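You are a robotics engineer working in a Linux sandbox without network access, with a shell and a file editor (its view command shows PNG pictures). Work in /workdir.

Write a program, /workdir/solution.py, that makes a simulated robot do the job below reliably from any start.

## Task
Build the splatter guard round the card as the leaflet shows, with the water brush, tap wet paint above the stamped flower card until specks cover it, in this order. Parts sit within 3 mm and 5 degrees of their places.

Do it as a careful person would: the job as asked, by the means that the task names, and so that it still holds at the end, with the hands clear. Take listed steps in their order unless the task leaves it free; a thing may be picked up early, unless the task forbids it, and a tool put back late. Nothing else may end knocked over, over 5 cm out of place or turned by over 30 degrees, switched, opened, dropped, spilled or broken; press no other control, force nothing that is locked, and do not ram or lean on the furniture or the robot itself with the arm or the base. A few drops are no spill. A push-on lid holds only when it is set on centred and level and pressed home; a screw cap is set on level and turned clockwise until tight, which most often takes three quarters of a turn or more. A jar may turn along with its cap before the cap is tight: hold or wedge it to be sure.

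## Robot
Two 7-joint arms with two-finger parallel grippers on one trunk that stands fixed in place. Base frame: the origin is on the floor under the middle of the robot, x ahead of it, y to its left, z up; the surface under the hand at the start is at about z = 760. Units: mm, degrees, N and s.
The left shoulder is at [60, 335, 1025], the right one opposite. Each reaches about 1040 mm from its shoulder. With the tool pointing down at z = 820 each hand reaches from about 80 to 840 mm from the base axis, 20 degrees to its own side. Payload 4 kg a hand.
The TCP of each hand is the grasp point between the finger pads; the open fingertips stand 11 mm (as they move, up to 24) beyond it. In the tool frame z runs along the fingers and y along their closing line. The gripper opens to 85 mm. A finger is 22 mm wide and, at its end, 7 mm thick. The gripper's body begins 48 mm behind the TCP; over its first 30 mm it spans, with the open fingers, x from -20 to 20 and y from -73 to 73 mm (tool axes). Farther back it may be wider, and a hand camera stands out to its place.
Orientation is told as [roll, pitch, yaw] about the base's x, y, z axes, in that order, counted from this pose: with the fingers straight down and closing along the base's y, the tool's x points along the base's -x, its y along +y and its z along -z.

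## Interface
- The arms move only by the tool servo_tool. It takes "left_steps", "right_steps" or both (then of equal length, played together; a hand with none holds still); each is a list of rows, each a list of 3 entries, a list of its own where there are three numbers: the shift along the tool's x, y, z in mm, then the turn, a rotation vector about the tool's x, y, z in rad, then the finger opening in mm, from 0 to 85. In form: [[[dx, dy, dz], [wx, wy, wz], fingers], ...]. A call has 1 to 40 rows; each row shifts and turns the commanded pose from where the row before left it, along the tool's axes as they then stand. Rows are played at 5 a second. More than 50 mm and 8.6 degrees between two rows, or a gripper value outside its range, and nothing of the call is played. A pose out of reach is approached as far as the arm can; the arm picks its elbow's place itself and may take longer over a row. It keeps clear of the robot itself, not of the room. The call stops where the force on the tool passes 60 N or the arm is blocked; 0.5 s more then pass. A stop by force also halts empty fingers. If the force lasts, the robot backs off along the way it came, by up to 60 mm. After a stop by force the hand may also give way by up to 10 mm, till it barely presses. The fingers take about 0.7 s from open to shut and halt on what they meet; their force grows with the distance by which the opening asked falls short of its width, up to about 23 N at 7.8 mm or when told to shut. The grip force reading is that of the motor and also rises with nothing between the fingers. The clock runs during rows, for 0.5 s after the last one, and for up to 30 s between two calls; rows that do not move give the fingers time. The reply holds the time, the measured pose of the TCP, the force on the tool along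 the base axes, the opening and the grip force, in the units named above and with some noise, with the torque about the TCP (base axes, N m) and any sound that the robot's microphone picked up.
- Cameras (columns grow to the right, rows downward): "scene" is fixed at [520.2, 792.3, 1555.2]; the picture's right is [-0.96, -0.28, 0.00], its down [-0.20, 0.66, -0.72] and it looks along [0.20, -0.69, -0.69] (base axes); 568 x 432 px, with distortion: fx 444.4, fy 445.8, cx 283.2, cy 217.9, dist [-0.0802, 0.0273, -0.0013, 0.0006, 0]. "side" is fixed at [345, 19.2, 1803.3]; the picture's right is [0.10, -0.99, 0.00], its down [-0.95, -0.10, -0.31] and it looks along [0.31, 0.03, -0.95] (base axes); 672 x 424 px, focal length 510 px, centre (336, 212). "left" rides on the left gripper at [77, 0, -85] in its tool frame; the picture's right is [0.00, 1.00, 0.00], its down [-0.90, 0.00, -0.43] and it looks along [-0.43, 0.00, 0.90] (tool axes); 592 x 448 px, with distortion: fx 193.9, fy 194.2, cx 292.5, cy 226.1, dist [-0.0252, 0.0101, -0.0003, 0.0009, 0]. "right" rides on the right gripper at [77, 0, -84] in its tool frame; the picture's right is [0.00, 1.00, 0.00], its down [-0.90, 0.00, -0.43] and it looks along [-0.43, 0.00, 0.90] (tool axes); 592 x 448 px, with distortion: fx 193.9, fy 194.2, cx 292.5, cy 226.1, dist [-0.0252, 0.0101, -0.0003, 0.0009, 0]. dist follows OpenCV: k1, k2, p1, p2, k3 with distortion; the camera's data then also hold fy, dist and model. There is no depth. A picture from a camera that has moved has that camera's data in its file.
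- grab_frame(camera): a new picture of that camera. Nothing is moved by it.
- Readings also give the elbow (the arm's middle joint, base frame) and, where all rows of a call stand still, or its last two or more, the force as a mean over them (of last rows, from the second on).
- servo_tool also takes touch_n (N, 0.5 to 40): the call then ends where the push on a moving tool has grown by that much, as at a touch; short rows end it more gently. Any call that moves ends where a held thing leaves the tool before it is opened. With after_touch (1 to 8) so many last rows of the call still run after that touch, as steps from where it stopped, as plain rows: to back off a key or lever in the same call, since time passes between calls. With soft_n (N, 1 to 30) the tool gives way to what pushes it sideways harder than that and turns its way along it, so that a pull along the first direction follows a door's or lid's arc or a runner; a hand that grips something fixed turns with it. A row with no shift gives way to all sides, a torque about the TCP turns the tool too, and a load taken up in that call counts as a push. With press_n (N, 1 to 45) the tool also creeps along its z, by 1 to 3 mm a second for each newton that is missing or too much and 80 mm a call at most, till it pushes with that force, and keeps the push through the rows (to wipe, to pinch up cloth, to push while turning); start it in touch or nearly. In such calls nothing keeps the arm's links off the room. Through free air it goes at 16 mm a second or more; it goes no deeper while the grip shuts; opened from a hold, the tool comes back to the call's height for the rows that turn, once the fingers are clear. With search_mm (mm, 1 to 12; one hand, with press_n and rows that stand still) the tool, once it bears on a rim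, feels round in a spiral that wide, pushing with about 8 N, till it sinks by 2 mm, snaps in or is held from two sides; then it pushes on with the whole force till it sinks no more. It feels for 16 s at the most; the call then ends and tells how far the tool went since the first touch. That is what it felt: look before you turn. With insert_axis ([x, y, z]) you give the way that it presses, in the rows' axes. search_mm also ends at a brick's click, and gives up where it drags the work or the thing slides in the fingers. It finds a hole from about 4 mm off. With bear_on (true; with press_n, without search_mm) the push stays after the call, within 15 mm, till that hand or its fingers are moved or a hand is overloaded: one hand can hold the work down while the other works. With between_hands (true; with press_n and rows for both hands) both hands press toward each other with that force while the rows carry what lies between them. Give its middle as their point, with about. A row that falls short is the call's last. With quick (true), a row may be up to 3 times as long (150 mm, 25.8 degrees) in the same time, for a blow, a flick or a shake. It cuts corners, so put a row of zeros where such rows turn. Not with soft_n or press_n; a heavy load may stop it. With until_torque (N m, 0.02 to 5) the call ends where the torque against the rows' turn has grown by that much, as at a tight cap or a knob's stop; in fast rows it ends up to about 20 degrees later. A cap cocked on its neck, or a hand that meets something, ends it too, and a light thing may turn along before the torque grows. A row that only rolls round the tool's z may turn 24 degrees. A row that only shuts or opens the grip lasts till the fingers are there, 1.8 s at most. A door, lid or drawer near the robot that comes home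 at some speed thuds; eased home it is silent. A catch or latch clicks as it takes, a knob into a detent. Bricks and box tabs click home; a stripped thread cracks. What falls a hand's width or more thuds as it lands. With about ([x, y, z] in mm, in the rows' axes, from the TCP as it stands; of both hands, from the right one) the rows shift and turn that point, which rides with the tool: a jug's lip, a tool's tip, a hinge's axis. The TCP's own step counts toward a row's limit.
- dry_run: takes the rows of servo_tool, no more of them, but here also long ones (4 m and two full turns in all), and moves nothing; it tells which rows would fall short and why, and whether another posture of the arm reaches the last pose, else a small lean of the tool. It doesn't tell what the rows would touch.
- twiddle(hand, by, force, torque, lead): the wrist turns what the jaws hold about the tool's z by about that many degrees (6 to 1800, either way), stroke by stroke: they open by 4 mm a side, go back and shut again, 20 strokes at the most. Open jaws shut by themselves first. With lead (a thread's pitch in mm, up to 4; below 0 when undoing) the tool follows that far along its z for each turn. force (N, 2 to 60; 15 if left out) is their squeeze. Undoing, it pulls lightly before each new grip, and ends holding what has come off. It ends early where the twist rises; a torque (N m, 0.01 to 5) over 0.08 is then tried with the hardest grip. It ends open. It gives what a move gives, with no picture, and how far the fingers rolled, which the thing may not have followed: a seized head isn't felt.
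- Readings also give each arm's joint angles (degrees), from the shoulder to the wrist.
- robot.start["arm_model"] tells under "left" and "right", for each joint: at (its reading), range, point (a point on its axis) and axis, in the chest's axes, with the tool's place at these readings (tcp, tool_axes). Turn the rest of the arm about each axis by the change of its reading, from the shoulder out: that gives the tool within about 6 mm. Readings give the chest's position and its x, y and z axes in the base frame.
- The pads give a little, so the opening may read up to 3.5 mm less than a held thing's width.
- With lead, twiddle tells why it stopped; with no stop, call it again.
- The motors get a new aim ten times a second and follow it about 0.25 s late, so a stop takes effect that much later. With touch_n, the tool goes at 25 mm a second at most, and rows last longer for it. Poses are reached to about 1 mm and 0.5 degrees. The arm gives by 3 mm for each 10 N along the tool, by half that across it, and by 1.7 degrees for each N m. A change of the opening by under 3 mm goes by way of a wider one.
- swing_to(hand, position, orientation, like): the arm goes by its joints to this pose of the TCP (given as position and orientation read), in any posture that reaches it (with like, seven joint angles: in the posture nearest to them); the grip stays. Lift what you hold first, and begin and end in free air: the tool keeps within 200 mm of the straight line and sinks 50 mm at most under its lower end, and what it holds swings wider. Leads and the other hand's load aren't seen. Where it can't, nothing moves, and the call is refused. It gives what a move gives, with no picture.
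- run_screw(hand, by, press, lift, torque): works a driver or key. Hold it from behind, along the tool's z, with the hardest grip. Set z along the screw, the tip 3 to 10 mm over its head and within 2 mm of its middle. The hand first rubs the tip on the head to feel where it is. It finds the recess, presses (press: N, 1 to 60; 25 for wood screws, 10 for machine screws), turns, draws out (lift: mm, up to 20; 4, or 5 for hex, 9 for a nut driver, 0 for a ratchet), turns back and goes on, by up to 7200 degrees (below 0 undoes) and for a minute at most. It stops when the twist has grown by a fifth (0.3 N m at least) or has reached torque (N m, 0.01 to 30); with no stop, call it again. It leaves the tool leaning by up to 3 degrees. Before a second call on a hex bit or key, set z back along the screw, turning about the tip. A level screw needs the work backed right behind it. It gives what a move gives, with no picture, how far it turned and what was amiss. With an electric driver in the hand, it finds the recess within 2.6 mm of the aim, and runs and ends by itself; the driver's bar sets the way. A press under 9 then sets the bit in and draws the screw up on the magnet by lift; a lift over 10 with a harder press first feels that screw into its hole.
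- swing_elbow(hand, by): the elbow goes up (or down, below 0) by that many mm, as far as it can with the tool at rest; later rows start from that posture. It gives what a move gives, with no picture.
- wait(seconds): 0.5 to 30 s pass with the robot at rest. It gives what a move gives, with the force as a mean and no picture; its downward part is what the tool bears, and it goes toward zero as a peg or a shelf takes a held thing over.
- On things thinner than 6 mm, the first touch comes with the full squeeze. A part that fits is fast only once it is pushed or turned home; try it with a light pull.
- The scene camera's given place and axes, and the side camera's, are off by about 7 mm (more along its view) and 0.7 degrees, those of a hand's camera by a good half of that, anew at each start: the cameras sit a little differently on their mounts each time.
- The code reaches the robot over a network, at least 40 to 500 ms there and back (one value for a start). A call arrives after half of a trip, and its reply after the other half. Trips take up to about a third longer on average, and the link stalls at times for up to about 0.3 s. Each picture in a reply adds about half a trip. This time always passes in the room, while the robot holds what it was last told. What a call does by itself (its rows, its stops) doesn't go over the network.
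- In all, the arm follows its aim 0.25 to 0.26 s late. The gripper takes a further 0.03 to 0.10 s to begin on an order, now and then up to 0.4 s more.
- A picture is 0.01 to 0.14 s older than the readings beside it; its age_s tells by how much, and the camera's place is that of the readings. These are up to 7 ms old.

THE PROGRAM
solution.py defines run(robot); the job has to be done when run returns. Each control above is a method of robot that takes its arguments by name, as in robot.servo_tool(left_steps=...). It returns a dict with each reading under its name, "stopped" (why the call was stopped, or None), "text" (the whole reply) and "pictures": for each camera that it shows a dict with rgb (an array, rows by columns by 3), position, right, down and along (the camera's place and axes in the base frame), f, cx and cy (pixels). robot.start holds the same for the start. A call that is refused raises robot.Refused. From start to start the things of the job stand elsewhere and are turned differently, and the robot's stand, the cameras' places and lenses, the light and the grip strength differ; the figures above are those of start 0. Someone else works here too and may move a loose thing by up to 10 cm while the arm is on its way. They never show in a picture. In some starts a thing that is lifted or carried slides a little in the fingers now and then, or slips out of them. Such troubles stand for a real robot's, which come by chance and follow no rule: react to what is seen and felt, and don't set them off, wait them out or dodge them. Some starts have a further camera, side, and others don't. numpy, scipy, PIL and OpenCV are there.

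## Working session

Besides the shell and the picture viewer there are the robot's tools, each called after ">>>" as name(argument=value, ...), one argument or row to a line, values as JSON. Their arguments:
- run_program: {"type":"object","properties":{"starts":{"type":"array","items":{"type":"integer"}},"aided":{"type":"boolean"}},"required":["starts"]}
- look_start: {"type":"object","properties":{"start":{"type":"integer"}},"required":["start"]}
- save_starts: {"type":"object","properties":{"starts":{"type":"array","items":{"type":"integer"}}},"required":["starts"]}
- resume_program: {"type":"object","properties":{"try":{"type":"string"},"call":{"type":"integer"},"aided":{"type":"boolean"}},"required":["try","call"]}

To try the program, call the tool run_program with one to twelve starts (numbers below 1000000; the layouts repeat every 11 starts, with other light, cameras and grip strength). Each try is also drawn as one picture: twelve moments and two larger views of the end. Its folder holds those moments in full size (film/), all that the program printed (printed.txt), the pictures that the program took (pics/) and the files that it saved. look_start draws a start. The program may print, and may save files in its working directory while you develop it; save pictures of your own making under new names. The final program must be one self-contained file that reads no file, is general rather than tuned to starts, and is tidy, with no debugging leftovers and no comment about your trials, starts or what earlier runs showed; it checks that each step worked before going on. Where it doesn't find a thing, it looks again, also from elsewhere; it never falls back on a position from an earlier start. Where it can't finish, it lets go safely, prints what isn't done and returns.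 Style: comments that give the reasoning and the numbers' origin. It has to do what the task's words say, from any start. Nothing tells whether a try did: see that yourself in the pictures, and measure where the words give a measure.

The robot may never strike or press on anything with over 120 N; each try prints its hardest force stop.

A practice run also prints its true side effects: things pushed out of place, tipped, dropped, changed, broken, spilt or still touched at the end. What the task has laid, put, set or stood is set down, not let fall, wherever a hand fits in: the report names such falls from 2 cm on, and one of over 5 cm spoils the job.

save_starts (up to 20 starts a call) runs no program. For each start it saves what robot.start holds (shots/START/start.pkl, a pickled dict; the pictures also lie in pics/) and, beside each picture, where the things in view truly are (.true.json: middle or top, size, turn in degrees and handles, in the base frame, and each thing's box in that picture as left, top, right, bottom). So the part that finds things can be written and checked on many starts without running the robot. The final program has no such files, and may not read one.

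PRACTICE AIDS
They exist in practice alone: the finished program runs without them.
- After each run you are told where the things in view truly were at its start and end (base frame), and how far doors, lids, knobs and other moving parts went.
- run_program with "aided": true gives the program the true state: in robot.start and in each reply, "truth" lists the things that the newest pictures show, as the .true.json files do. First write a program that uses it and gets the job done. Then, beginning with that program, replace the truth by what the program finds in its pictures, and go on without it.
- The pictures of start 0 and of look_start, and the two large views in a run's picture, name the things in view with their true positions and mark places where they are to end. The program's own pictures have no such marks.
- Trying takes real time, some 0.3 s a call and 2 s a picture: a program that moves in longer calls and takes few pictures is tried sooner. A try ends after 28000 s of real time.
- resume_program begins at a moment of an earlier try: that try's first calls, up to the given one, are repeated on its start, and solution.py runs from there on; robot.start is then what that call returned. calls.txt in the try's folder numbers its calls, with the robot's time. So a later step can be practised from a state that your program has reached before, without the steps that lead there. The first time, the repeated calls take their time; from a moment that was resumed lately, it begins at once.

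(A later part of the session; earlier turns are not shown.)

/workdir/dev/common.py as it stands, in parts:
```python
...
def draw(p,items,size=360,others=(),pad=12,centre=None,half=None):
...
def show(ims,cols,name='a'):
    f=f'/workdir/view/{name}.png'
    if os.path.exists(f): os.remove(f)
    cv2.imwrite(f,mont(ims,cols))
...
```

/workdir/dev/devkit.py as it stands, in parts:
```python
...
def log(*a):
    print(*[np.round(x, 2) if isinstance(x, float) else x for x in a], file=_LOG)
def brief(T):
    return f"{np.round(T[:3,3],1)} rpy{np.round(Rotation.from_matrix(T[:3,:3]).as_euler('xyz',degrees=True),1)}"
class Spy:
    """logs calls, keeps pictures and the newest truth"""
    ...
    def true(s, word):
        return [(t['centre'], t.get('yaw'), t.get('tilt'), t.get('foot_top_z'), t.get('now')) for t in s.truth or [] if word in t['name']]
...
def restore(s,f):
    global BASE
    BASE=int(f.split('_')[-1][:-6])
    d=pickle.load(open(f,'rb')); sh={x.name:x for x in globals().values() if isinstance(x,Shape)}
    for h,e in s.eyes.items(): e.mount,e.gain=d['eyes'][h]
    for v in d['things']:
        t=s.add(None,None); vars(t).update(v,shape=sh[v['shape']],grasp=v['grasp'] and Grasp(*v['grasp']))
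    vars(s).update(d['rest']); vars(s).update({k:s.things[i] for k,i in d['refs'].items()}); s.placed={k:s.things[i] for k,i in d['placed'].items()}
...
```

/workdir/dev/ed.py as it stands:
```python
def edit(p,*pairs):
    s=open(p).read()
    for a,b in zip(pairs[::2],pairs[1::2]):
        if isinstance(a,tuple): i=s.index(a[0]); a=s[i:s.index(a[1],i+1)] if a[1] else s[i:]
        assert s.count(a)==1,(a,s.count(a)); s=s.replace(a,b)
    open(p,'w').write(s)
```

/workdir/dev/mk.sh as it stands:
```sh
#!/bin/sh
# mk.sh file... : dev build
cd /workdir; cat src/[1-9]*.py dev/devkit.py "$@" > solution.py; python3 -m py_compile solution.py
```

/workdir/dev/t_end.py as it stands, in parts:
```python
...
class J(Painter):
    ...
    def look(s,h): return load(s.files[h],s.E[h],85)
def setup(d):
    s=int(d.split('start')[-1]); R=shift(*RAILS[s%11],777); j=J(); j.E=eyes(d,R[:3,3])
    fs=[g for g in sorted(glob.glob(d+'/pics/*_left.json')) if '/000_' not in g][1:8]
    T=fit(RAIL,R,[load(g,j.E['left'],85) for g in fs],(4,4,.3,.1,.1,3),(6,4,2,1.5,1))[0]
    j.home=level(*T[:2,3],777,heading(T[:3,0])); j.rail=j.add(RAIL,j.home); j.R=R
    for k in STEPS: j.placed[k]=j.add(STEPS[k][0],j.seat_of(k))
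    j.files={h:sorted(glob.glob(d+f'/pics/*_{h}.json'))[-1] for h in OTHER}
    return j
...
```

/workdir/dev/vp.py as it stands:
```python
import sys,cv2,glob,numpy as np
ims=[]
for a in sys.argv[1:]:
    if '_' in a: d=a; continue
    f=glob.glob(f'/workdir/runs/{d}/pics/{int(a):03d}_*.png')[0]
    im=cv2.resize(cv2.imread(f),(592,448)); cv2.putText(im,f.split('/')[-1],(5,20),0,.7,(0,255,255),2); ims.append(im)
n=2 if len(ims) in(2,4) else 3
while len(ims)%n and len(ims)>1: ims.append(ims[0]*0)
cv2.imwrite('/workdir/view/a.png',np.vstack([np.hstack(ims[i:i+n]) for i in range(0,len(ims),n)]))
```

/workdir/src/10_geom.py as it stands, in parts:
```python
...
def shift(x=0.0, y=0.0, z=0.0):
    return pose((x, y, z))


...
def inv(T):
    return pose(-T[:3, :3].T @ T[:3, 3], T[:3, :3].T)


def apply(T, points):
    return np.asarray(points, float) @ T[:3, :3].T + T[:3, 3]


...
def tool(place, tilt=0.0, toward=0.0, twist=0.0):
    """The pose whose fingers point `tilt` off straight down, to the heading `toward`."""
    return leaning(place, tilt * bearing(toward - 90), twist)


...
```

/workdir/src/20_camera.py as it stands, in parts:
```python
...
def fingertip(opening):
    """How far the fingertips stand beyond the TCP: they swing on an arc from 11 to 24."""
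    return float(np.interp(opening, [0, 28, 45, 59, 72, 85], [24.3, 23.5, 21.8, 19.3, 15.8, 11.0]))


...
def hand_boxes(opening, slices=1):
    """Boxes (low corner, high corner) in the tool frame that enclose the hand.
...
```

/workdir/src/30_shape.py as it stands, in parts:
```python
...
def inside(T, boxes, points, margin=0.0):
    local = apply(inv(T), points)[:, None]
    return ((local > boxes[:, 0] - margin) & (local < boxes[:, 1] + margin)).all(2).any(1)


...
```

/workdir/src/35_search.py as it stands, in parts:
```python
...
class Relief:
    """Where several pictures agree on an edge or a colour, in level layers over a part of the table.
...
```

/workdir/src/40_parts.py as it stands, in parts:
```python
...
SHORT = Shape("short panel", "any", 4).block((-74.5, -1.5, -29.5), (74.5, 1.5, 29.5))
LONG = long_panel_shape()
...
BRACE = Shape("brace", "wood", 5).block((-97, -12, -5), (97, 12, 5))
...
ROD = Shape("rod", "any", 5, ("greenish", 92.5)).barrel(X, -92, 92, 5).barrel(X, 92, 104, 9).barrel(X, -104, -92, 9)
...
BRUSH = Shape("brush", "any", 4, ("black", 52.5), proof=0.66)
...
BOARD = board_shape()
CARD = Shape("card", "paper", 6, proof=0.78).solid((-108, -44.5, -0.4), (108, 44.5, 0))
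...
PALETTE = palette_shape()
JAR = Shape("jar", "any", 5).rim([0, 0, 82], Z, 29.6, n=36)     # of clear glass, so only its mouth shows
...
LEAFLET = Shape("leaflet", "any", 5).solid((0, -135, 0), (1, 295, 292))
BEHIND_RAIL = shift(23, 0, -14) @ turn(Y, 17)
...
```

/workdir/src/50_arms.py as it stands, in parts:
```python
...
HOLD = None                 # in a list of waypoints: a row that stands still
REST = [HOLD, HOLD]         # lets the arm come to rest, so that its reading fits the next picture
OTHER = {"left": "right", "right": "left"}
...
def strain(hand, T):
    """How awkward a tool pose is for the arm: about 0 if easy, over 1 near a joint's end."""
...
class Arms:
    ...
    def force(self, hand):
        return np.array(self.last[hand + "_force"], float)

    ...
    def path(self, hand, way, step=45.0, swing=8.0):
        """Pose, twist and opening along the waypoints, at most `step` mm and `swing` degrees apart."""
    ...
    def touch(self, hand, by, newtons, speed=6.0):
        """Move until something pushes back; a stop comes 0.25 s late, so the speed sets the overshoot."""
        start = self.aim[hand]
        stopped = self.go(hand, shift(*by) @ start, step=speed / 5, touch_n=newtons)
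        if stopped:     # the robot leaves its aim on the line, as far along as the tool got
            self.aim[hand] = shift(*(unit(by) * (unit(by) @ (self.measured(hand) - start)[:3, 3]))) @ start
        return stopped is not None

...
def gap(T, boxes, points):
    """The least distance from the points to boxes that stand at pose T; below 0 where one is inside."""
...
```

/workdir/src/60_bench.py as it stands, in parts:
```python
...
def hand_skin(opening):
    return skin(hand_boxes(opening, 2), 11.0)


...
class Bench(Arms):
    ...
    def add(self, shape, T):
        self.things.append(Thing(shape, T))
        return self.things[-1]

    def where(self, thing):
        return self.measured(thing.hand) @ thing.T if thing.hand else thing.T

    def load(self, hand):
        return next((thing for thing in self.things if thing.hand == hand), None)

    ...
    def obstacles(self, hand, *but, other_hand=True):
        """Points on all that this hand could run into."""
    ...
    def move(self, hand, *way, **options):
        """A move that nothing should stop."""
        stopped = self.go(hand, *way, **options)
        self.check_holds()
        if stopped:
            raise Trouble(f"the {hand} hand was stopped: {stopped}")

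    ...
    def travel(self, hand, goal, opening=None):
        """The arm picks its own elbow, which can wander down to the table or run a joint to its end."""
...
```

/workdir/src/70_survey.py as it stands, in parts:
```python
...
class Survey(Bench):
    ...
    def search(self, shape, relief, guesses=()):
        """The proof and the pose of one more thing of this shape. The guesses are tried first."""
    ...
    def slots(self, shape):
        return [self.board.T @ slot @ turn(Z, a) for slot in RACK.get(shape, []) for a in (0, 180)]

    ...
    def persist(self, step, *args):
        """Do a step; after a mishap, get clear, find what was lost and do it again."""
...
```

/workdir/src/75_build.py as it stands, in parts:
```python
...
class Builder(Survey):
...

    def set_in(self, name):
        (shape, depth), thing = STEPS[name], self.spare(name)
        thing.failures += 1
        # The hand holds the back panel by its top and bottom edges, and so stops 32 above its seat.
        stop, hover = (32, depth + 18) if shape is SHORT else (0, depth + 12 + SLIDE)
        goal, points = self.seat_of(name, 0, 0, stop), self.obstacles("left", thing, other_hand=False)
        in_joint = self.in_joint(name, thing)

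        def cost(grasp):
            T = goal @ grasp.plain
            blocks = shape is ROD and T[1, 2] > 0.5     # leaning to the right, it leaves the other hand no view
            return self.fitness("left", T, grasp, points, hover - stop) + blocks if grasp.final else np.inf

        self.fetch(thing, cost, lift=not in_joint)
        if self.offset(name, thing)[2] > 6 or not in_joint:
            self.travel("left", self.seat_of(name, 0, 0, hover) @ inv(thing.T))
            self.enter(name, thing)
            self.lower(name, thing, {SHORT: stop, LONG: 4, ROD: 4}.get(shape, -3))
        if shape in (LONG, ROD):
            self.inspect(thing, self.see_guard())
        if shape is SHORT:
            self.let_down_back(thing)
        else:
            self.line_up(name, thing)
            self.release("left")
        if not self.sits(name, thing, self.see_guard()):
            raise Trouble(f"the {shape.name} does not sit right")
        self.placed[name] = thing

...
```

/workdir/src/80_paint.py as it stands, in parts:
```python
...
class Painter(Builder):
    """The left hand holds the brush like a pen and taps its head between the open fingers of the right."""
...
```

```bash
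cd /workdir && python3 - <<'E'
import json,glob
seen={}
for f in glob.glob('shots/289/pics/*.true.json'):
    d=json.load(open(f))
    for t in (d if isinstance(d,list) else d.get('things',d)):
        seen[(t['name'],tuple(t.get('centre',[]) ))]=t
for k,t in seen.items(): print(k,t.get('yaw'),t.get('size'))
E
cat > dev/t_289.py <<'E'
MAIN=1
exec(open('/workdir/dev/t_end.py').read())
def save(*a): pass
def true_thing(*a): return ''
d='/workdir/runs/091_start289'
j=setup(d); j.mishaps=0
for k in ('right side','top','bar'): j.things.remove(j.placed.pop(k))
fs={h:[g for g in sorted(glob.glob(d+f'/pics/*_{h}.json')) if '/000_' not in g] for h in OTHER}
print([os.path.basename(f) for f in fs['right'][:14]])
placed=list(j.placed.values())
for t in placed: j.things.remove(t)
j.add(LEAFLET,j.home@BEHIND_RAIL)
c=j.home[:2,3]
rel=Relief([load(g,j.E['left'],85) for g in fs['left'][1:8]],c+(-400,-270),c+(60,420))
j.card,j.palette,j.brush=(j.add(s,j.search(s,rel)[1]) for s in (CARD,PALETTE,BRUSH))
rel=Relief([load(g,j.E['right'],85) for g in fs['right'][1:12]],c+(-440,-760),c+(100,-200))
j.board=j.add(BOARD,j.search(BOARD,rel)[1])
sc,T=j.search(JAR,rel)
if sc>JAR.proof: j.add(JAR,T)
for s in (ROD,BRACE): j.add(s,j.search(s,rel,j.slots(s))[1])
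j.things+=placed; j.placed['left side'].lost=True; j.card.lost=True
P=[load(d+f'/pics/{n}_left.json',j.E['left'],85) for n in (213,215,217,219)]
rel=Relief(P,np.array([380,-100]),np.array([880,400])); j.mishaps=1
pan=j.add(LONG,j.search(LONG,rel)[1]); j.card.T=j.search(CARD,rel,[j.card.T])[1]
j.placed['left side'].lost=j.card.lost=False
ix=j.things.index
pickle.dump(dict(eyes={h:(e.mount,e.gain) for h,e in j.E.items()},things=[dict(vars(t),shape=t.shape.name) for t in j.things],
  refs={k:ix(v) for k,v in vars(j).items() if isinstance(v,Thing)},placed={k:ix(t) for k,t in j.placed.items()},rest=dict(home=j.home,mishaps=2,checked=2)),open(d+'/made_222.state','wb'))
p=load(d+'/pics/255_left.json',j.E['left'],19)
show([draw(q,[(t.shape,t.T) for t in (pan,j.card)],700) for q in (P[0],p)],2)
E
time python3 dev/t_289.py
```

```text
('grooved post', (653.0, -344.0, 801.0)) 88.0 [28.0, 28.0, 83.0]
('long guard panel', (591.0, -85.0, 805.0)) 0.0 [208.0, 3.0, 73.0]
('grooved post', (608.0, -352.0, 801.0)) -80.0 [28.0, 28.0, 83.0]
('long guard panel', (591.0, -123.0, 805.0)) 0.0 [208.0, 3.0, 73.0]
('short guard panel', (587.0, -161.0, 798.0)) 0.0 [149.0, 3.0, 59.0]
('wooden guard brace', (587.0, -250.0, 774.0)) 0.0 [194.0, 24.0, 10.0]
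('wooden tapping rod', (587.0, -286.0, 786.0)) -90.0 [18.0, 18.0, 208.0]
('water brush', (610.0, 16.0, 770.0)) 90.0 [13.0, 13.0, 103.0]
('stamped flower card', (643.0, 178.0, 763.0)) None None
('small project board', (587.0, -185.0, 773.0)) -90.0 [230.0, 230.0, 27.0]
('water brush head', (540.0, 16.0, 770.0)) 90.0 [13.0, 13.0, 50.0]
('sponge', (745.0, -425.0, 776.0)) None None
('paper towel', (775.0, -280.0, 760.0)) None None
('cutting mat', (701.0, 250.0, 761.0)) -90.0 [610.0, 457.0, 3.0]
['002_right.json', '005_right.json', '009_right.json', '012_right.json', '016_right.json', '019_right.json', '023_right.json', '026_right.json', '029_right.json', '031_right.json', '034_right.json', '036_right.json', '042_right.json', '053_right.json']
search card 0.94 [643.3 178.5 763.2] rpy[-0.  -0.1  0.5]
  found 0.94 [643.3 178.5 763.2] rpy[-0.  -0.1  0.5] 
search palette 0.83 [620.5 435.7 777.8] rpy[ -0.    0.1 -54.9]
  found 0.83 [620.5 435.7 777.8] rpy[ -0.    0.1 -54.9] 
search brush 0.95 [610.5  15.3 768.9] rpy[   3.1    0.7 -179.6]
  found 0.95 [610.5  15.3 768.9] rpy[   3.1    0.7 -179.6] 
search board 0.68 [ 587.6 -184.7  769.1] rpy[0.  0.1 0. ]
  found 0.68 [ 587.6 -184.7  769.1] rpy[0.  0.1 0. ] 
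search jar 0.85 [ 800.  -149.1  760. ] rpy[ 0. -0.  0.]
  found 0.85 [ 800.  -149.1  760. ] rpy[ 0. -0.  0.] 
search rod 0.81 [ 587.7 -285.2  787.4] rpy[   0.4   -0.  -179.9]
  found 0.81 [ 587.7 -285.2  787.4] rpy[   0.4   -0.  -179.9] 
search brace 0.86 [ 587.6 -249.8  775.2] rpy[-0.9  0.   0. ]
  found 0.86 [ 587.6 -249.8  775.2] rpy[-0.9  0.   0. ] 
search long panel 0.88 [622.7 130.2 769.9] rpy[-80.3   0.   -3.9]
  found 0.87 [622.7 130.2 769.9] rpy[-80.3   0.   -3.9] 
search card 0.7 [645.9 192.1 763.5] rpy[-0. -0. -4.]
  found 0.7 [645.9 192.1 763.5] rpy[-0. -0. -4.] 
real	0m13.224s
user	0m13.684s
sys	0m0.549s
```

View /workdir/view/a.png

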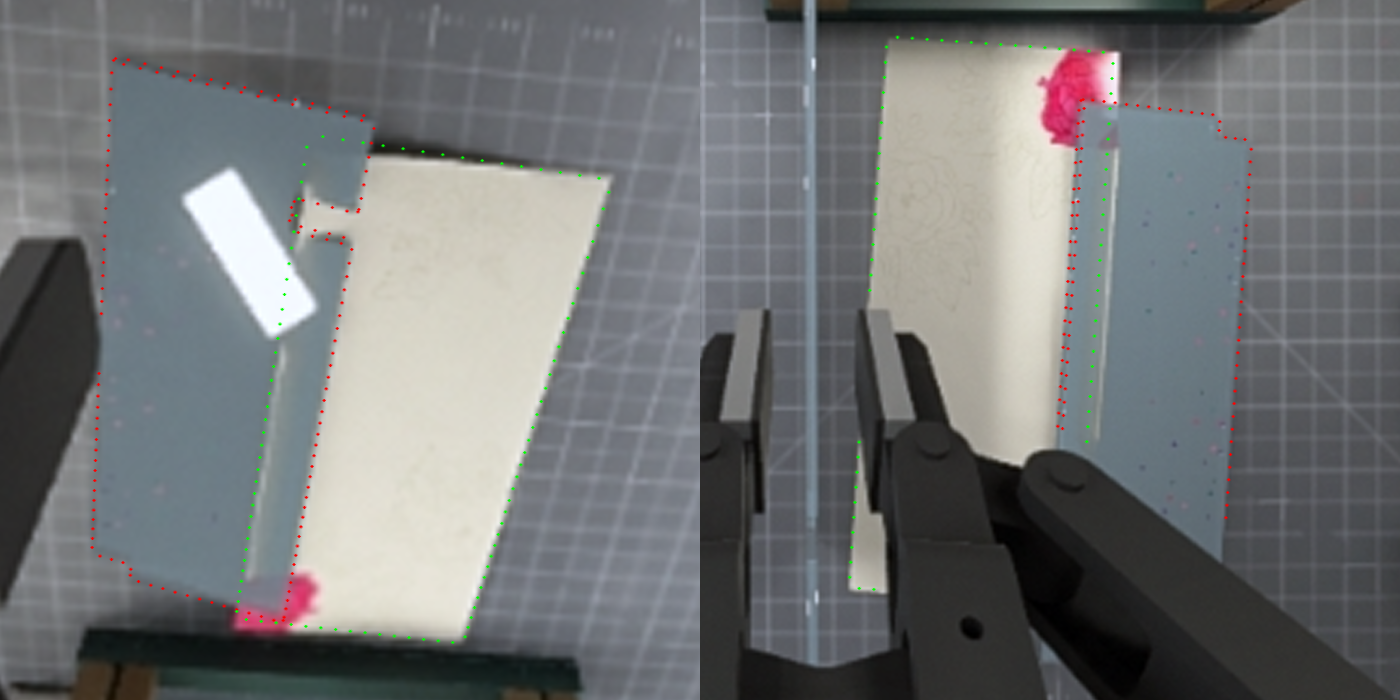

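```bash
cd /workdir && python3 - <<'E'
exec(open('dev/ed.py').read())
edit('src/75_build.py','''    def set_in(self, name):
''','''    def hold_card_down(self, hand):
        """Press the shut fingertips on the card, out of the other hand's way up; returns whether there was room."""
        other = OTHER[hand]
        rising = np.vstack([apply(self.load(other).T, self.load(other).shape.skin), hand_skin(85)])
        points = np.vstack([self.obstacles(hand)] + [apply(self.aim[other], rising) + up * Z for up in (30, 60, 90)])
        poses = []
        for x, y, tilt, toward in itertools.product((-80, 0, 80), (-22, 22), (0, 20, 40), range(-90, 91, 45)):
            for twist in range(-90, 91, 45):
                T = tool(apply(self.card.T, (x, y, 5)), tilt, toward, twist) @ shift(z=-fingertip(0))
                room = min(gap(T @ shift(z=-back), hand_boxes(0, 3), points) for back in (0, 60))
                poses.append((strain(hand, T) + max(15 - room, 0) / 8, T))
        cost, T = min(poses, key=first)
        log("pin", cost, brief(T))
        if cost < 1.3:
            self.travel(hand, T @ shift(z=-60), 0)
            self.move(hand, shift(z=5) @ T, HOLD, step=10)
            self.touch(hand, (0, 0, -14), 6)
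        return cost < 1.3

    def lift(self, hand):
        """A panel that has fallen flat on the card may have caught its edge, and would carry it off."""
        thing, other = self.load(hand), OTHER[hand]
        T, paper = self.where(thing), apply(self.card.T, CARD.skin)
        lies = thing.shape in (LONG, SHORT) and abs(T[2, 1]) > 0.8
        if lies and inside(T, thing.shape.boxes, paper, 8).any() and not self.load(other) and self.hold_card_down(other):
            self.checked = -1
            for k in range(3):
                self.move(hand, shift(z=30) @ self.aim[hand], *REST, step=5)
                log(self.force(other), self.look(hand) and self.look(other) and '')
            self.move(other, self.aim[other] @ shift(z=-60), step=10)
        else:
            super().lift(hand)

    def set_in(self, name):
''')
E
cat > dev/main_r.py <<'E'
import traceback
def run(robot):
    j=Painter(Spy(robot))
    try:
        restore(j,'/workdir/runs/091_start289/made_222.state')
        real=j.lift
        def lift(h):
            real(h); j.look('left'); j.look('right'); log(true_thing(j,CARD)); raise KeyError
        j.lift=lift
        j.persist(j.next_part)
    except Exception: log(traceback.format_exc())
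E
sh dev/mk.sh dev/main_r.py
```

```text
(no output)
```

>>> resume_program(
  try="091_start289",
  call=222,
  aided=true,
)

```text
start 289: the program ran to its end; ended at 446 s after 0 calls; force stops 0; side effects: none; picture: runs/093_start289/film.png
truly, at the start (base frame, mm): grooved post middle [653.0, -344.0, 801.0], turned 88.0 degrees; long guard panel middle [591.0, -85.0, 805.0], turned 0.0 degrees; grooved post middle [608.0, -352.0, 801.0], turned -80.0 degrees; long guard panel middle [591.0, -123.0, 805.0], turned 0.0 degrees; short guard panel middle [587.0, -161.0, 798.0], turned 0.0 degrees; wooden guard brace middle [587.0, -250.0, 774.0], turned 0.0 degrees; wooden tapping rod middle [587.0, -286.0, 786.0], turned -90.0 degrees; water brush middle [610.0, 16.0, 770.0], turned 90.0 degrees; stamped flower card middle [643.0, 178.0, 763.0], its own corners [[535.0, 222.0, 763.0], [536.0, 133.0, 763.0], [752.0, 135.0, 763.0], [751.0, 223.0, 763.0]], 100% lying open; small project board middle [587.0, -185.0, 773.0], turned -90.0 degrees; water brush head middle [540.0, 16.0, 770.0], turned 90.0 degrees; sponge middle [745.0, -425.0, 776.0]; paper towel middle [775.0, -280.0, 760.0], its own corners [[721.0, -219.0, 760.0], [710.0, -329.0, 760.0], [829.0, -341.0, 760.0], [840.0, -232.0, 760.0]], 100% lying open; cutting mat middle [701.0, 250.0, 761.0], turned -90.0 degrees
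truly, at the end (base frame, mm): grooved post middle [776.0, 259.0, 808.0], turned -91.0 degrees; long guard panel middle [622.0, 130.0, 770.0], turned -4.0 degrees; grooved post middle [776.0, 99.0, 808.0], turned 0.0 degrees; long guard panel middle [666.0, 259.0, 799.0], turned 0.0 degrees; short guard panel middle [776.0, 178.0, 806.0], turned 90.0 degrees; wooden guard brace middle [587.0, -250.0, 774.0], turned 0.0 degrees; wooden tapping rod middle [587.0, -286.0, 786.0], turned -90.0 degrees; water brush middle [610.0, 16.0, 770.0], turned 90.0 degrees; stamped flower card middle [645.0, 192.0, 767.0], its own corners [[540.0, 243.0, 763.0], [536.0, 155.0, 772.0], [749.0, 140.0, 769.0], [756.0, 228.0, 763.0]], 100% lying open; cutting mat middle [701.0, 250.0, 761.0], turned -90.0 degrees; water brush head middle [540.0, 16.0, 770.0], turned 90.0 degrees; green guard rail middle [776.0, 179.0, 770.0], turned -90.0 degrees; porcelain palette middle [620.0, 435.0, 771.0], turned -55.0 degrees; water brush tuft middle [509.0, 16.0, 770.0], turned to 0.0 degrees (shut 0.0, open 65.0); splatter guard leaflet middle [884.0, 260.0, 902.0], turned -90.0 degrees; rinse jar middle [800.0, -150.0, 801.0], turned -90.0 degrees
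truly, parts that move: black lamp head turns from 0 (shut) to 35 (open) degrees: -0 at the start, -0 to -0 on the way, -0 at the end; water brush tuft turns from 0 (shut) to 65 (open) degrees: 0 at the start, 0 to 0 on the way, 0 at the end
```

```bash
cd /workdir && cat runs/093_start289/log.txt; ls runs | tail -16
```

```text
===== right side
Traceback (most recent call last):
  File "solution.py", line 2446, in run
    j.persist(j.next_part)
    ~~~~~~~~~^^^^^^^^^^^^^
  File "solution.py", line 1788, in persist
    return step(*args)
  File "solution.py", line 2101, in next_part
    log("=====", name); save(self, name.replace(" ", "_"))
                        ~~~~^^^^^^^^^^^^^^^^^^^^^^^^^^^^^^
  File "solution.py", line 2403, in save
    pickle.dump(dict(eyes={h:(e.mount,e.gain) for h,e in s.eyes.items()},things=[dict(vars(t),shape=t.shape.name,grasp=t.grasp and tuple(t.grasp)) for t in s.things],
    ~~~~~~~~~~~^^^^^^^^^^^^^^^^^^^^^^^^^^^^^^^^^^^^^^^^^^^^^^^^^^^^^^^^^^^^^^^^^^^^^^^^^^^^^^^^^^^^^^^^^^^^^^^^^^^^^^^^^^^^^^^^^^^^^^^^^^^^^^^^^^^^^^^^^^^^^^^^^^^^^^^
AttributeError: Can't get local object 'run.<locals>.lift'

090_start280
090_start281
090_start282
091_start283
091_start284
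091_start285
091_start286
091_start287
091_start288
091_start289
091_start290
091_start291
091_start292
091_start293
091_start294
093_start289
```

```bash
cd /workdir && sed -i 's/^def run(robot):/def save(*a): pass\ndef run(robot):/' dev/main_r.py && sh dev/mk.sh dev/main_r.py
```

```text
(no output)
```

>>> resume_program(
  try="091_start289",
  call=222,
  aided=true,
)

```text
start 289: the program ran to its end; ended at 467 s after 14 calls; force stops 0; side effects: guard side0 is still touched; picture: runs/094_start289/film.png
truly, at the start (base frame, mm): grooved post middle [653.0, -344.0, 801.0], turned 88.0 degrees; long guard panel middle [591.0, -85.0, 805.0], turned 0.0 degrees; grooved post middle [608.0, -352.0, 801.0], turned -80.0 degrees; long guard panel middle [591.0, -123.0, 805.0], turned 0.0 degrees; short guard panel middle [587.0, -161.0, 798.0], turned 0.0 degrees; wooden guard brace middle [587.0, -250.0, 774.0], turned 0.0 degrees; wooden tapping rod middle [587.0, -286.0, 786.0], turned -90.0 degrees; water brush middle [610.0, 16.0, 770.0], turned 90.0 degrees; stamped flower card middle [643.0, 178.0, 763.0], its own corners [[535.0, 222.0, 763.0], [536.0, 133.0, 763.0], [752.0, 135.0, 763.0], [751.0, 223.0, 763.0]], 100% lying open; small project board middle [587.0, -185.0, 773.0], turned -90.0 degrees; water brush head middle [540.0, 16.0, 770.0], turned 90.0 degrees; sponge middle [745.0, -425.0, 776.0]; paper towel middle [775.0, -280.0, 760.0], its own corners [[721.0, -219.0, 760.0], [710.0, -329.0, 760.0], [829.0, -341.0, 760.0], [840.0, -232.0, 760.0]], 100% lying open; cutting mat middle [701.0, 250.0, 761.0], turned -90.0 degrees
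truly, at the end (base frame, mm): grooved post middle [776.0, 259.0, 808.0], turned -91.0 degrees; long guard panel middle [623.0, 131.0, 809.0], turned -4.0 degrees; grooved post middle [776.0, 99.0, 808.0], turned 0.0 degrees; long guard panel middle [666.0, 259.0, 799.0], turned 0.0 degrees; short guard panel middle [776.0, 178.0, 806.0], turned 90.0 degrees; wooden guard brace middle [587.0, -250.0, 774.0], turned 0.0 degrees; wooden tapping rod middle [587.0, -286.0, 786.0], turned -90.0 degrees; water brush middle [610.0, 16.0, 770.0], turned 90.0 degrees; stamped flower card middle [644.0, 191.0, 795.0], its own corners [[539.0, 239.0, 781.0], [536.0, 156.0, 810.0], [748.0, 139.0, 803.0], [754.0, 221.0, 769.0]], 96% lying open; water brush head middle [540.0, 16.0, 770.0], turned 90.0 degrees; water brush tuft middle [509.0, 16.0, 770.0], turned to 0.0 degrees (shut 0.0, open 65.0); cutting mat middle [701.0, 250.0, 761.0], turned -90.0 degrees; green guard rail middle [776.0, 179.0, 770.0], turned -90.0 degrees; porcelain palette middle [620.0, 435.0, 771.0], turned -55.0 degrees; small project board middle [587.0, -185.0, 773.0], turned -90.0 degrees; brush cover middle [856.0, -6.0, 771.0], turned 20.0 degrees
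truly, parts that move: water brush tuft turns from 0 (shut) to 65 (open) degrees: 0 at the start, 0 to 0 on the way, 0 at the end
```

```bash
cd /workdir && cat runs/094_start289/log.txt | cut -c1-260; ls runs/094_start289/pics | grep png | tail -12
```

```text
===== right side
plan long panel 3.78 [('[-84.3 -13.1   1.4] rpy[-96.   0.   0.]', 85), ('[ 3.7  0.  36.7] rpy[180. -15.   0.]', 19)]
#223 t448.5  L9 [450.7, 479.1, 1000.5] F[0.1, 0.2, 0.7] w18.9 q[-57, 16, -42, 103, 9, 56, 13] e1429   
#224 t452.3  R16 [537.7, 132.7, 840.7] F[-0.3, -0.7, -0.1] w85.1 q[43, 57, 2, 52, -4, 68, -44] e1253   
#225 pic right 
  refit long panel [-0.46  0.07 -0.11  0.01 -0.01 -0.01] 0.92 rival []
#226 t453.7  R2 [536.7, 133.6, 825.1] F[0.4, -0.7, 0.5] w85.1   
#227 t456.3  R10 [537.6, 136.1, 783.5] F[0.3, 0.0, -0.1] w85.1 {'touch_n': 8.0}  
#228 t457.5  R3 [537.8, 136.2, 783.9] F[0.2, -0.2, 1.4] w85.1   
#229 t458.8  R3 [537.7, 136.1, 783.8] F[0.0, 0.3, 0.4] w85.1   
#230 t460.0  R3 [538.3, 135.1, 785.0] F[-0.1, 0.3, 0.0] w85.1   
#231 t461.0  R1 [538.1, 135.1, 783.8] F[0.7, 0.2, -1.7] w79.1   
#232 t462.9  R8 [538.3, 135.5, 779.2] F[0.5, 0.7, 0.8] w79.1 {'touch_n': 2.0} {'stopped': 'stopped in row 7 (right hand): the force on the tool changed by as much as '} 
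#233 t464.6  R2 [538.7, 135.3, 781.3] F[1.0, 0.0, 2.3] w72.7   
#234 t466.5  R6 [537.9, 135.7, 821.4] F[0.5, -0.7, -0.6] w72.7   
#235 pic left 
#236 pic right 
('TRUE', [([644.0, 191.0, 795.0], None, None)])
Traceback (most recent call last):
  File "solution.py", line 2447, in run
    j.persist(j.next_part)
    ~~~~~~~~~^^^^^^^^^^^^^
  File "solution.py", line 1788, in persist
    return step(*args)
  File "solution.py", line 2108, in next_part
    return self.set_in(name)
           ~~~~~~~~~~~^^^^^^
  File "solution.py", line 2055, in set_in
    self.fetch(thing, cost, lift=not in_joint)
    ~~~~~~~~~~^^^^^^^^^^^^^^^^^^^^^^^^^^^^^^^^
  File "solution.py", line 1518, in fetch
    self.lift(hand)
    ~~~~~~~~~^^^^^^
  File "solution.py", line 2445, in lift
    real(h); j.look('left'); j.look('right'); log(true_thing(j,CARD)); raise KeyError
                                                                       ^^^^^^^^^^^^^^
KeyError

258_right.png
261_right.png
271_left.png
272_right.png
```

```bash
cd /workdir && sed -i 's/paper, 8).any()/paper, 20).any()/' src/75_build.py && sh dev/mk.sh dev/main_r.py
```

```text
(no output)
```

>>> resume_program(
  try="091_start289",
  call=222,
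  aided=true,
)

```text
start 289: the program ran to its end; ended at 489 s after 26 calls; force stops 0; side effects: card was pushed out of place; guard side0 is still touched; card is still touched; picture: runs/095_start289/film.png
truly, at the start (base frame, mm): grooved post middle [653.0, -344.0, 801.0], turned 88.0 degrees; long guard panel middle [591.0, -85.0, 805.0], turned 0.0 degrees; grooved post middle [608.0, -352.0, 801.0], turned -80.0 degrees; long guard panel middle [591.0, -123.0, 805.0], turned 0.0 degrees; short guard panel middle [587.0, -161.0, 798.0], turned 0.0 degrees; wooden guard brace middle [587.0, -250.0, 774.0], turned 0.0 degrees; wooden tapping rod middle [587.0, -286.0, 786.0], turned -90.0 degrees; water brush middle [610.0, 16.0, 770.0], turned 90.0 degrees; stamped flower card middle [643.0, 178.0, 763.0], its own corners [[535.0, 222.0, 763.0], [536.0, 133.0, 763.0], [752.0, 135.0, 763.0], [751.0, 223.0, 763.0]], 100% lying open; small project board middle [587.0, -185.0, 773.0], turned -90.0 degrees; water brush head middle [540.0, 16.0, 770.0], turned 90.0 degrees; sponge middle [745.0, -425.0, 776.0]; paper towel middle [775.0, -280.0, 760.0], its own corners [[721.0, -219.0, 760.0], [710.0, -329.0, 760.0], [829.0, -341.0, 760.0], [840.0, -232.0, 760.0]], 100% lying open; cutting mat middle [701.0, 250.0, 761.0], turned -90.0 degrees
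truly, at the end (base frame, mm): grooved post middle [776.0, 259.0, 808.0], turned -91.0 degrees; long guard panel middle [623.0, 131.0, 859.0], turned -4.0 degrees; grooved post middle [776.0, 99.0, 808.0], turned 0.0 degrees; long guard panel middle [666.0, 259.0, 799.0], turned 0.0 degrees; short guard panel middle [776.0, 178.0, 806.0], turned 90.0 degrees; wooden guard brace middle [587.0, -250.0, 774.0], turned 0.0 degrees; wooden tapping rod middle [587.0, -286.0, 786.0], turned -90.0 degrees; water brush middle [610.0, 16.0, 770.0], turned 90.0 degrees; stamped flower card middle [641.0, 200.0, 838.0], its own corners [[530.0, 229.0, 822.0], [541.0, 151.0, 859.0], [751.0, 164.0, 846.0], [743.0, 238.0, 798.0]], 90% lying open; cutting mat middle [701.0, 250.0, 761.0], turned -90.0 degrees; green guard rail middle [776.0, 179.0, 770.0], turned -90.0 degrees; water brush head middle [540.0, 16.0, 770.0], turned 90.0 degrees; water brush tuft middle [509.0, 16.0, 770.0], turned to 0.0 degrees (shut 0.0, open 65.0); splatter guard leaflet middle [884.0, 260.0, 902.0], turned -90.0 degrees; porcelain palette middle [620.0, 435.0, 771.0], turned -55.0 degrees; brush cover middle [856.0, -6.0, 771.0], turned 20.0 degrees
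truly, parts that move: water brush tuft turns from 0 (shut) to 65 (open) degrees: 0 at the start, 0 to 0 on the way, 0 at the end
```

```bash
cd /workdir && tail -n +13 runs/095_start289/log.txt | cut -c1-260; ls runs/095_start289/pics | grep png | tail -12; python3 dev/vp.py 095_start289 $(ls runs/095_start289/pics | grep png | tail -8 | sed -n '1p;2p;3p;5p;7p;8p' | cut -c1-3)
```

```text
#232 t462.9  R8 [538.1, 135.1, 779.1] F[0.2, 0.0, 0.9] w79.4 {'touch_n': 2.0} {'stopped': 'stopped in row 7 (right hand): the force on the tool changed by as much as '} 
#233 t464.6  R2 [538.2, 135.3, 781.2] F[0.2, -0.8, 2.2] w72.8   
pin 1.28 [721.3 214.4 791.3] rpy[-165.6  -14.   -91.8]
#234 t473.9  L20 [706.2, 228.4, 846.7] F[0.4, -1.4, 0.5] w0.0 q[-21, 58, -50, 75, 39, 48, 61] e1255   cpu3.9
#235 t476.0  L7 [721.5, 215.2, 795.2] F[-0.8, -0.7, -0.4] w0.0   
#236 t478.6  L12 [722.0, 214.4, 789.8] F[-0.7, 0.7, 1.3] w0.0 {'touch_n': 6.0} {'stopped': 'stopped in row 10 (left hand): the force on the tool changed by as much as '} 
#237 t481.0  R9 [538.9, 135.7, 811.3] F[-0.3, -0.1, -0.7] w72.8 q[44, 60, 2, 53, -5, 66, -45] e1238   
#238 pic right 
#239 pic left 
[-0.2 -0.3  1.8] 
#240 t483.7  R9 [538.7, 136.5, 841.2] F[0.8, 0.3, -1.5] w72.8 q[44, 58, 2, 51, -4, 69, -45] e1249   
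#241 pic right 
#242 pic left 
[0.  0.1 1.8] 
#243 t486.3  R8 [538.5, 135.7, 871.4] F[-0.8, 0.5, -1.7] w72.8 q[44, 56, 2, 48, -4, 73, -45] e1260   
#244 pic right 
#245 pic left 
[-0.4  1.4  1.7] 
#246 t488.4  L6 [706.3, 228.8, 845.6] F[0.0, -0.1, 0.8] w0.0   
#247 pic left 
#248 pic right 
('TRUE', [([641.0, 200.0, 838.0], None, None)])
Traceback (most recent call last):
  File "solution.py", line 2447, in run
    j.persist(j.next_part)
    ~~~~~~~~~^^^^^^^^^^^^^
  File "solution.py", line 1788, in persist
    return step(*args)
  File "solution.py", line 2108, in next_part
    return self.set_in(name)
           ~~~~~~~~~~~^^^^^^
  File "solution.py", line 2055, in set_in
    self.fetch(thing, cost, lift=not in_joint)
    ~~~~~~~~~~^^^^^^^^^^^^^^^^^^^^^^^^^^^^^^^^
  File "solution.py", line 1518, in fetch
    self.lift(hand)
    ~~~~~~~~~^^^^^^
  File "solution.py", line 2445, in lift
    real(h); j.look('left'); j.look('right'); log(true_thing(j,CARD)); raise KeyError
                                                                       ^^^^^^^^^^^^^^
KeyError

258_right.png
261_right.png
275_right.png
276_left.png
278_right.png
279_left.png
281_right.png
282_left.png
284_left.png
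285_right.png
```

View /workdir/view/a.png

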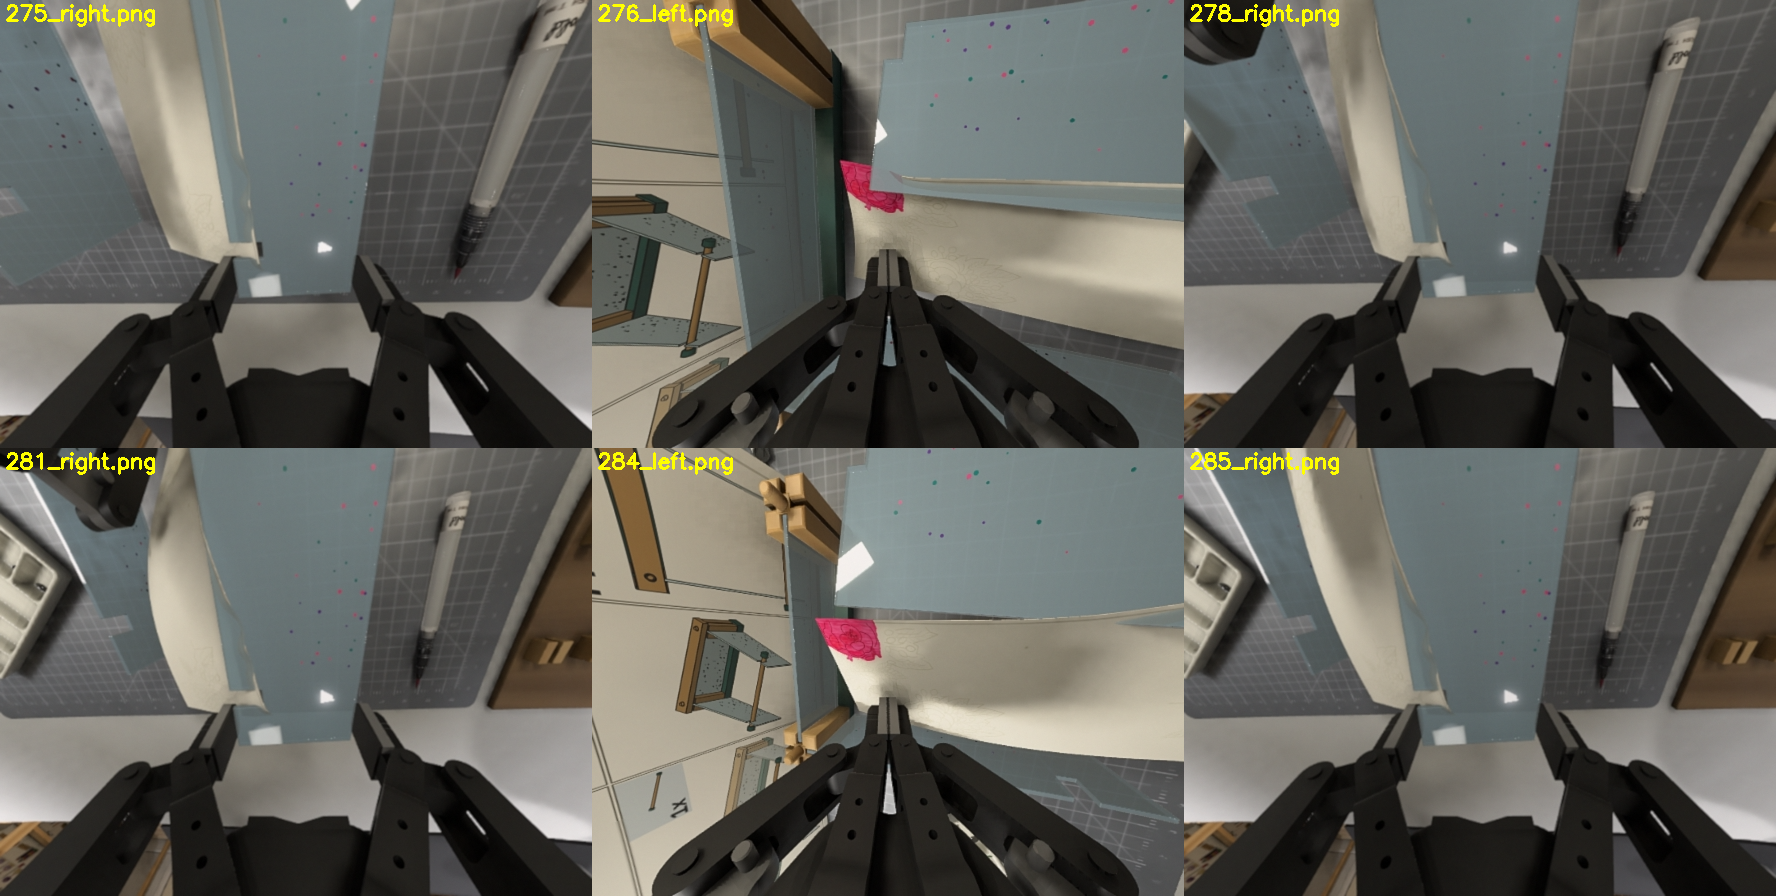

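```bash
cd /workdir && python3 - <<'E'
exec(open('dev/ed.py').read())
edit('src/75_build.py','''            self.touch(hand, (0, 0, -14), 6)
''','''            self.touch(hand, (0, 0, -14), 4)
            self.move(hand, shift(z=-2) @ self.aim[hand])       # the arm gives 3 mm for 10 N
''','''            for k in range(3):
                self.move(hand, shift(z=30) @ self.aim[hand], *REST, step=5)
                log(self.force(other), self.look(hand) and self.look(other) and '')
''','''            aside = self.card.T[:3, 1] * np.sign((inv(self.card.T) @ T)[1, 3])
            for by in (20 * aside + 5 * Z, 20 * aside + 15 * Z, 30 * Z):
                self.move(hand, shift(*by) @ self.aim[hand], *REST, step=4)
                log(self.force(other), self.look(hand) and self.look(other) and '')
''')
E
sh dev/mk.sh dev/main_r.py
```

```text
(no output)
```

>>> resume_program(
  try="091_start289",
  call=222,
  aided=true,
)

```text
start 289: the program ran to its end; ended at 491 s after 28 calls; force stops 0; side effects: guard side0 is still touched; picture: runs/096_start289/film.png
truly, at the start (base frame, mm): grooved post middle [653.0, -344.0, 801.0], turned 88.0 degrees; long guard panel middle [591.0, -85.0, 805.0], turned 0.0 degrees; grooved post middle [608.0, -352.0, 801.0], turned -80.0 degrees; long guard panel middle [591.0, -123.0, 805.0], turned 0.0 degrees; short guard panel middle [587.0, -161.0, 798.0], turned 0.0 degrees; wooden guard brace middle [587.0, -250.0, 774.0], turned 0.0 degrees; wooden tapping rod middle [587.0, -286.0, 786.0], turned -90.0 degrees; water brush middle [610.0, 16.0, 770.0], turned 90.0 degrees; stamped flower card middle [643.0, 178.0, 763.0], its own corners [[535.0, 222.0, 763.0], [536.0, 133.0, 763.0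], [752.0, 135.0, 763.0], [751.0, 223.0, 763.0]], 100% lying open; small project board middle [587.0, -185.0, 773.0], turned -90.0 degrees; water brush head middle [540.0, 16.0, 770.0], turned 90.0 degrees; sponge middle [745.0, -425.0, 776.0]; paper towel middle [775.0, -280.0, 760.0], its own corners [[721.0, -219.0, 760.0], [710.0, -329.0, 760.0], [829.0, -341.0, 760.0], [840.0, -232.0, 760.0]], 100% lying open; cutting mat middle [701.0, 250.0, 761.0], turned -90.0 degrees
truly, at the end (base frame, mm): grooved post middle [776.0, 259.0, 808.0], turned -91.0 degrees; long guard panel middle [622.0, 90.0, 815.0], turned -4.0 degrees; grooved post middle [776.0, 99.0, 808.0], turned 0.0 degrees; long guard panel middle [666.0, 259.0, 799.0], turned 0.0 degrees; short guard panel middle [776.0, 178.0, 806.0], turned 90.0 degrees; wooden guard brace middle [587.0, -250.0, 774.0], turned 0.0 degrees; wooden tapping rod middle [587.0, -286.0, 786.0], turned -90.0 degrees; water brush middle [610.0, 16.0, 770.0], turned 90.0 degrees; stamped flower card middle [648.0, 182.0, 763.0], its own corners [[537.0, 218.0, 763.0], [544.0, 130.0, 764.0], [759.0, 146.0, 763.0], [753.0, 234.0, 763.0]], 100% lying open; cutting mat middle [701.0, 250.0, 761.0], turned -90.0 degrees; water brush head middle [540.0, 16.0, 770.0], turned 90.0 degrees; water brush tuft middle [509.0, 16.0, 770.0], turned to 0.0 degrees (shut 0.0, open 65.0); green guard rail middle [776.0, 179.0, 770.0], turned -90.0 degrees; splatter guard leaflet middle [884.0, 260.0, 902.0], turned -90.0 degrees; porcelain palette middle [620.0, 435.0, 771.0], turned -55.0 degrees; brush cover middle [856.0, -6.0, 771.0], turned 20.0 degrees
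truly, parts that move: water brush tuft turns from 0 (shut) to 65 (open) degrees: 0 at the start, 0 to 0 on the way, 0 at the end
```

```bash
cd /workdir && R=096_start289; tail -n +13 runs/$R/log.txt | grep -v "^ \|pic" | cut -c1-260; python3 dev/vp.py $R $(ls runs/$R/pics | grep png | tail -8 | sed -n '1p;2p;3p;5p;7p;8p' | cut -c1-3)
```

```text
#232 t462.2  R1 [538.4, 134.7, 784.1] F[0.2, 0.6, 0.5] w79.1   
#233 t464.2  R8 [538.4, 135.5, 779.0] F[0.1, -0.3, 0.9] w79.1 {'touch_n': 2.0} {'stopped': 'stopped in row 7 (right hand): the force on the tool changed by as much as '} 
#234 t465.6  R2 [538.9, 135.4, 781.1] F[0.6, 0.3, 2.5] w72.7   
pin 1.28 [721.3 214.4 791.3] rpy[-165.6  -14.   -91.8]
#235 t474.9  L20 [706.9, 229.0, 846.9] F[0.6, 0.5, -0.3] w0.0 q[-21, 57, -49, 75, 38, 48, 62] e1259   cpu3.9
#236 t477.0  L7 [721.3, 213.6, 796.5] F[-0.4, -0.4, 0.3] w0.0   
#237 t479.5  L12 [722.0, 214.6, 790.1] F[-0.5, -0.2, 1.0] w0.0 {'touch_n': 4.0} {'stopped': 'stopped in row 10 (left hand): the force on the tool changed by as much as '} 
#238 t480.3  L1 [722.0, 214.6, 790.0] F[-0.9, -0.9, 3.8] w0.0   
#239 t482.5  R8 [537.2, 115.1, 786.0] F[0.7, -0.2, -0.1] w72.7 q[42, 59, 1, 59, -4, 59, -43] e1242   
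[-1.5 -0.3  3. ] 
#242 t485.2  R9 [535.8, 94.8, 801.2] F[0.4, 0.1, 0.1] w72.7 q[41, 56, 1, 63, -4, 59, -42] e1260   
[ 0.4 -1.1  3.8] 
#245 t488.2  R10 [535.5, 94.5, 831.0] F[0.2, 0.2, -0.5] w72.7 q[41, 54, 1, 62, -4, 62, -42] e1275   
[0.5 0.3 2.3] 
#248 t490.3  L6 [707.5, 229.6, 844.2] F[-0.6, 0.6, 0.2] w0.0   
('TRUE', [([648.0, 182.0, 763.0], None, None)])
Traceback (most recent call last):
KeyError
```

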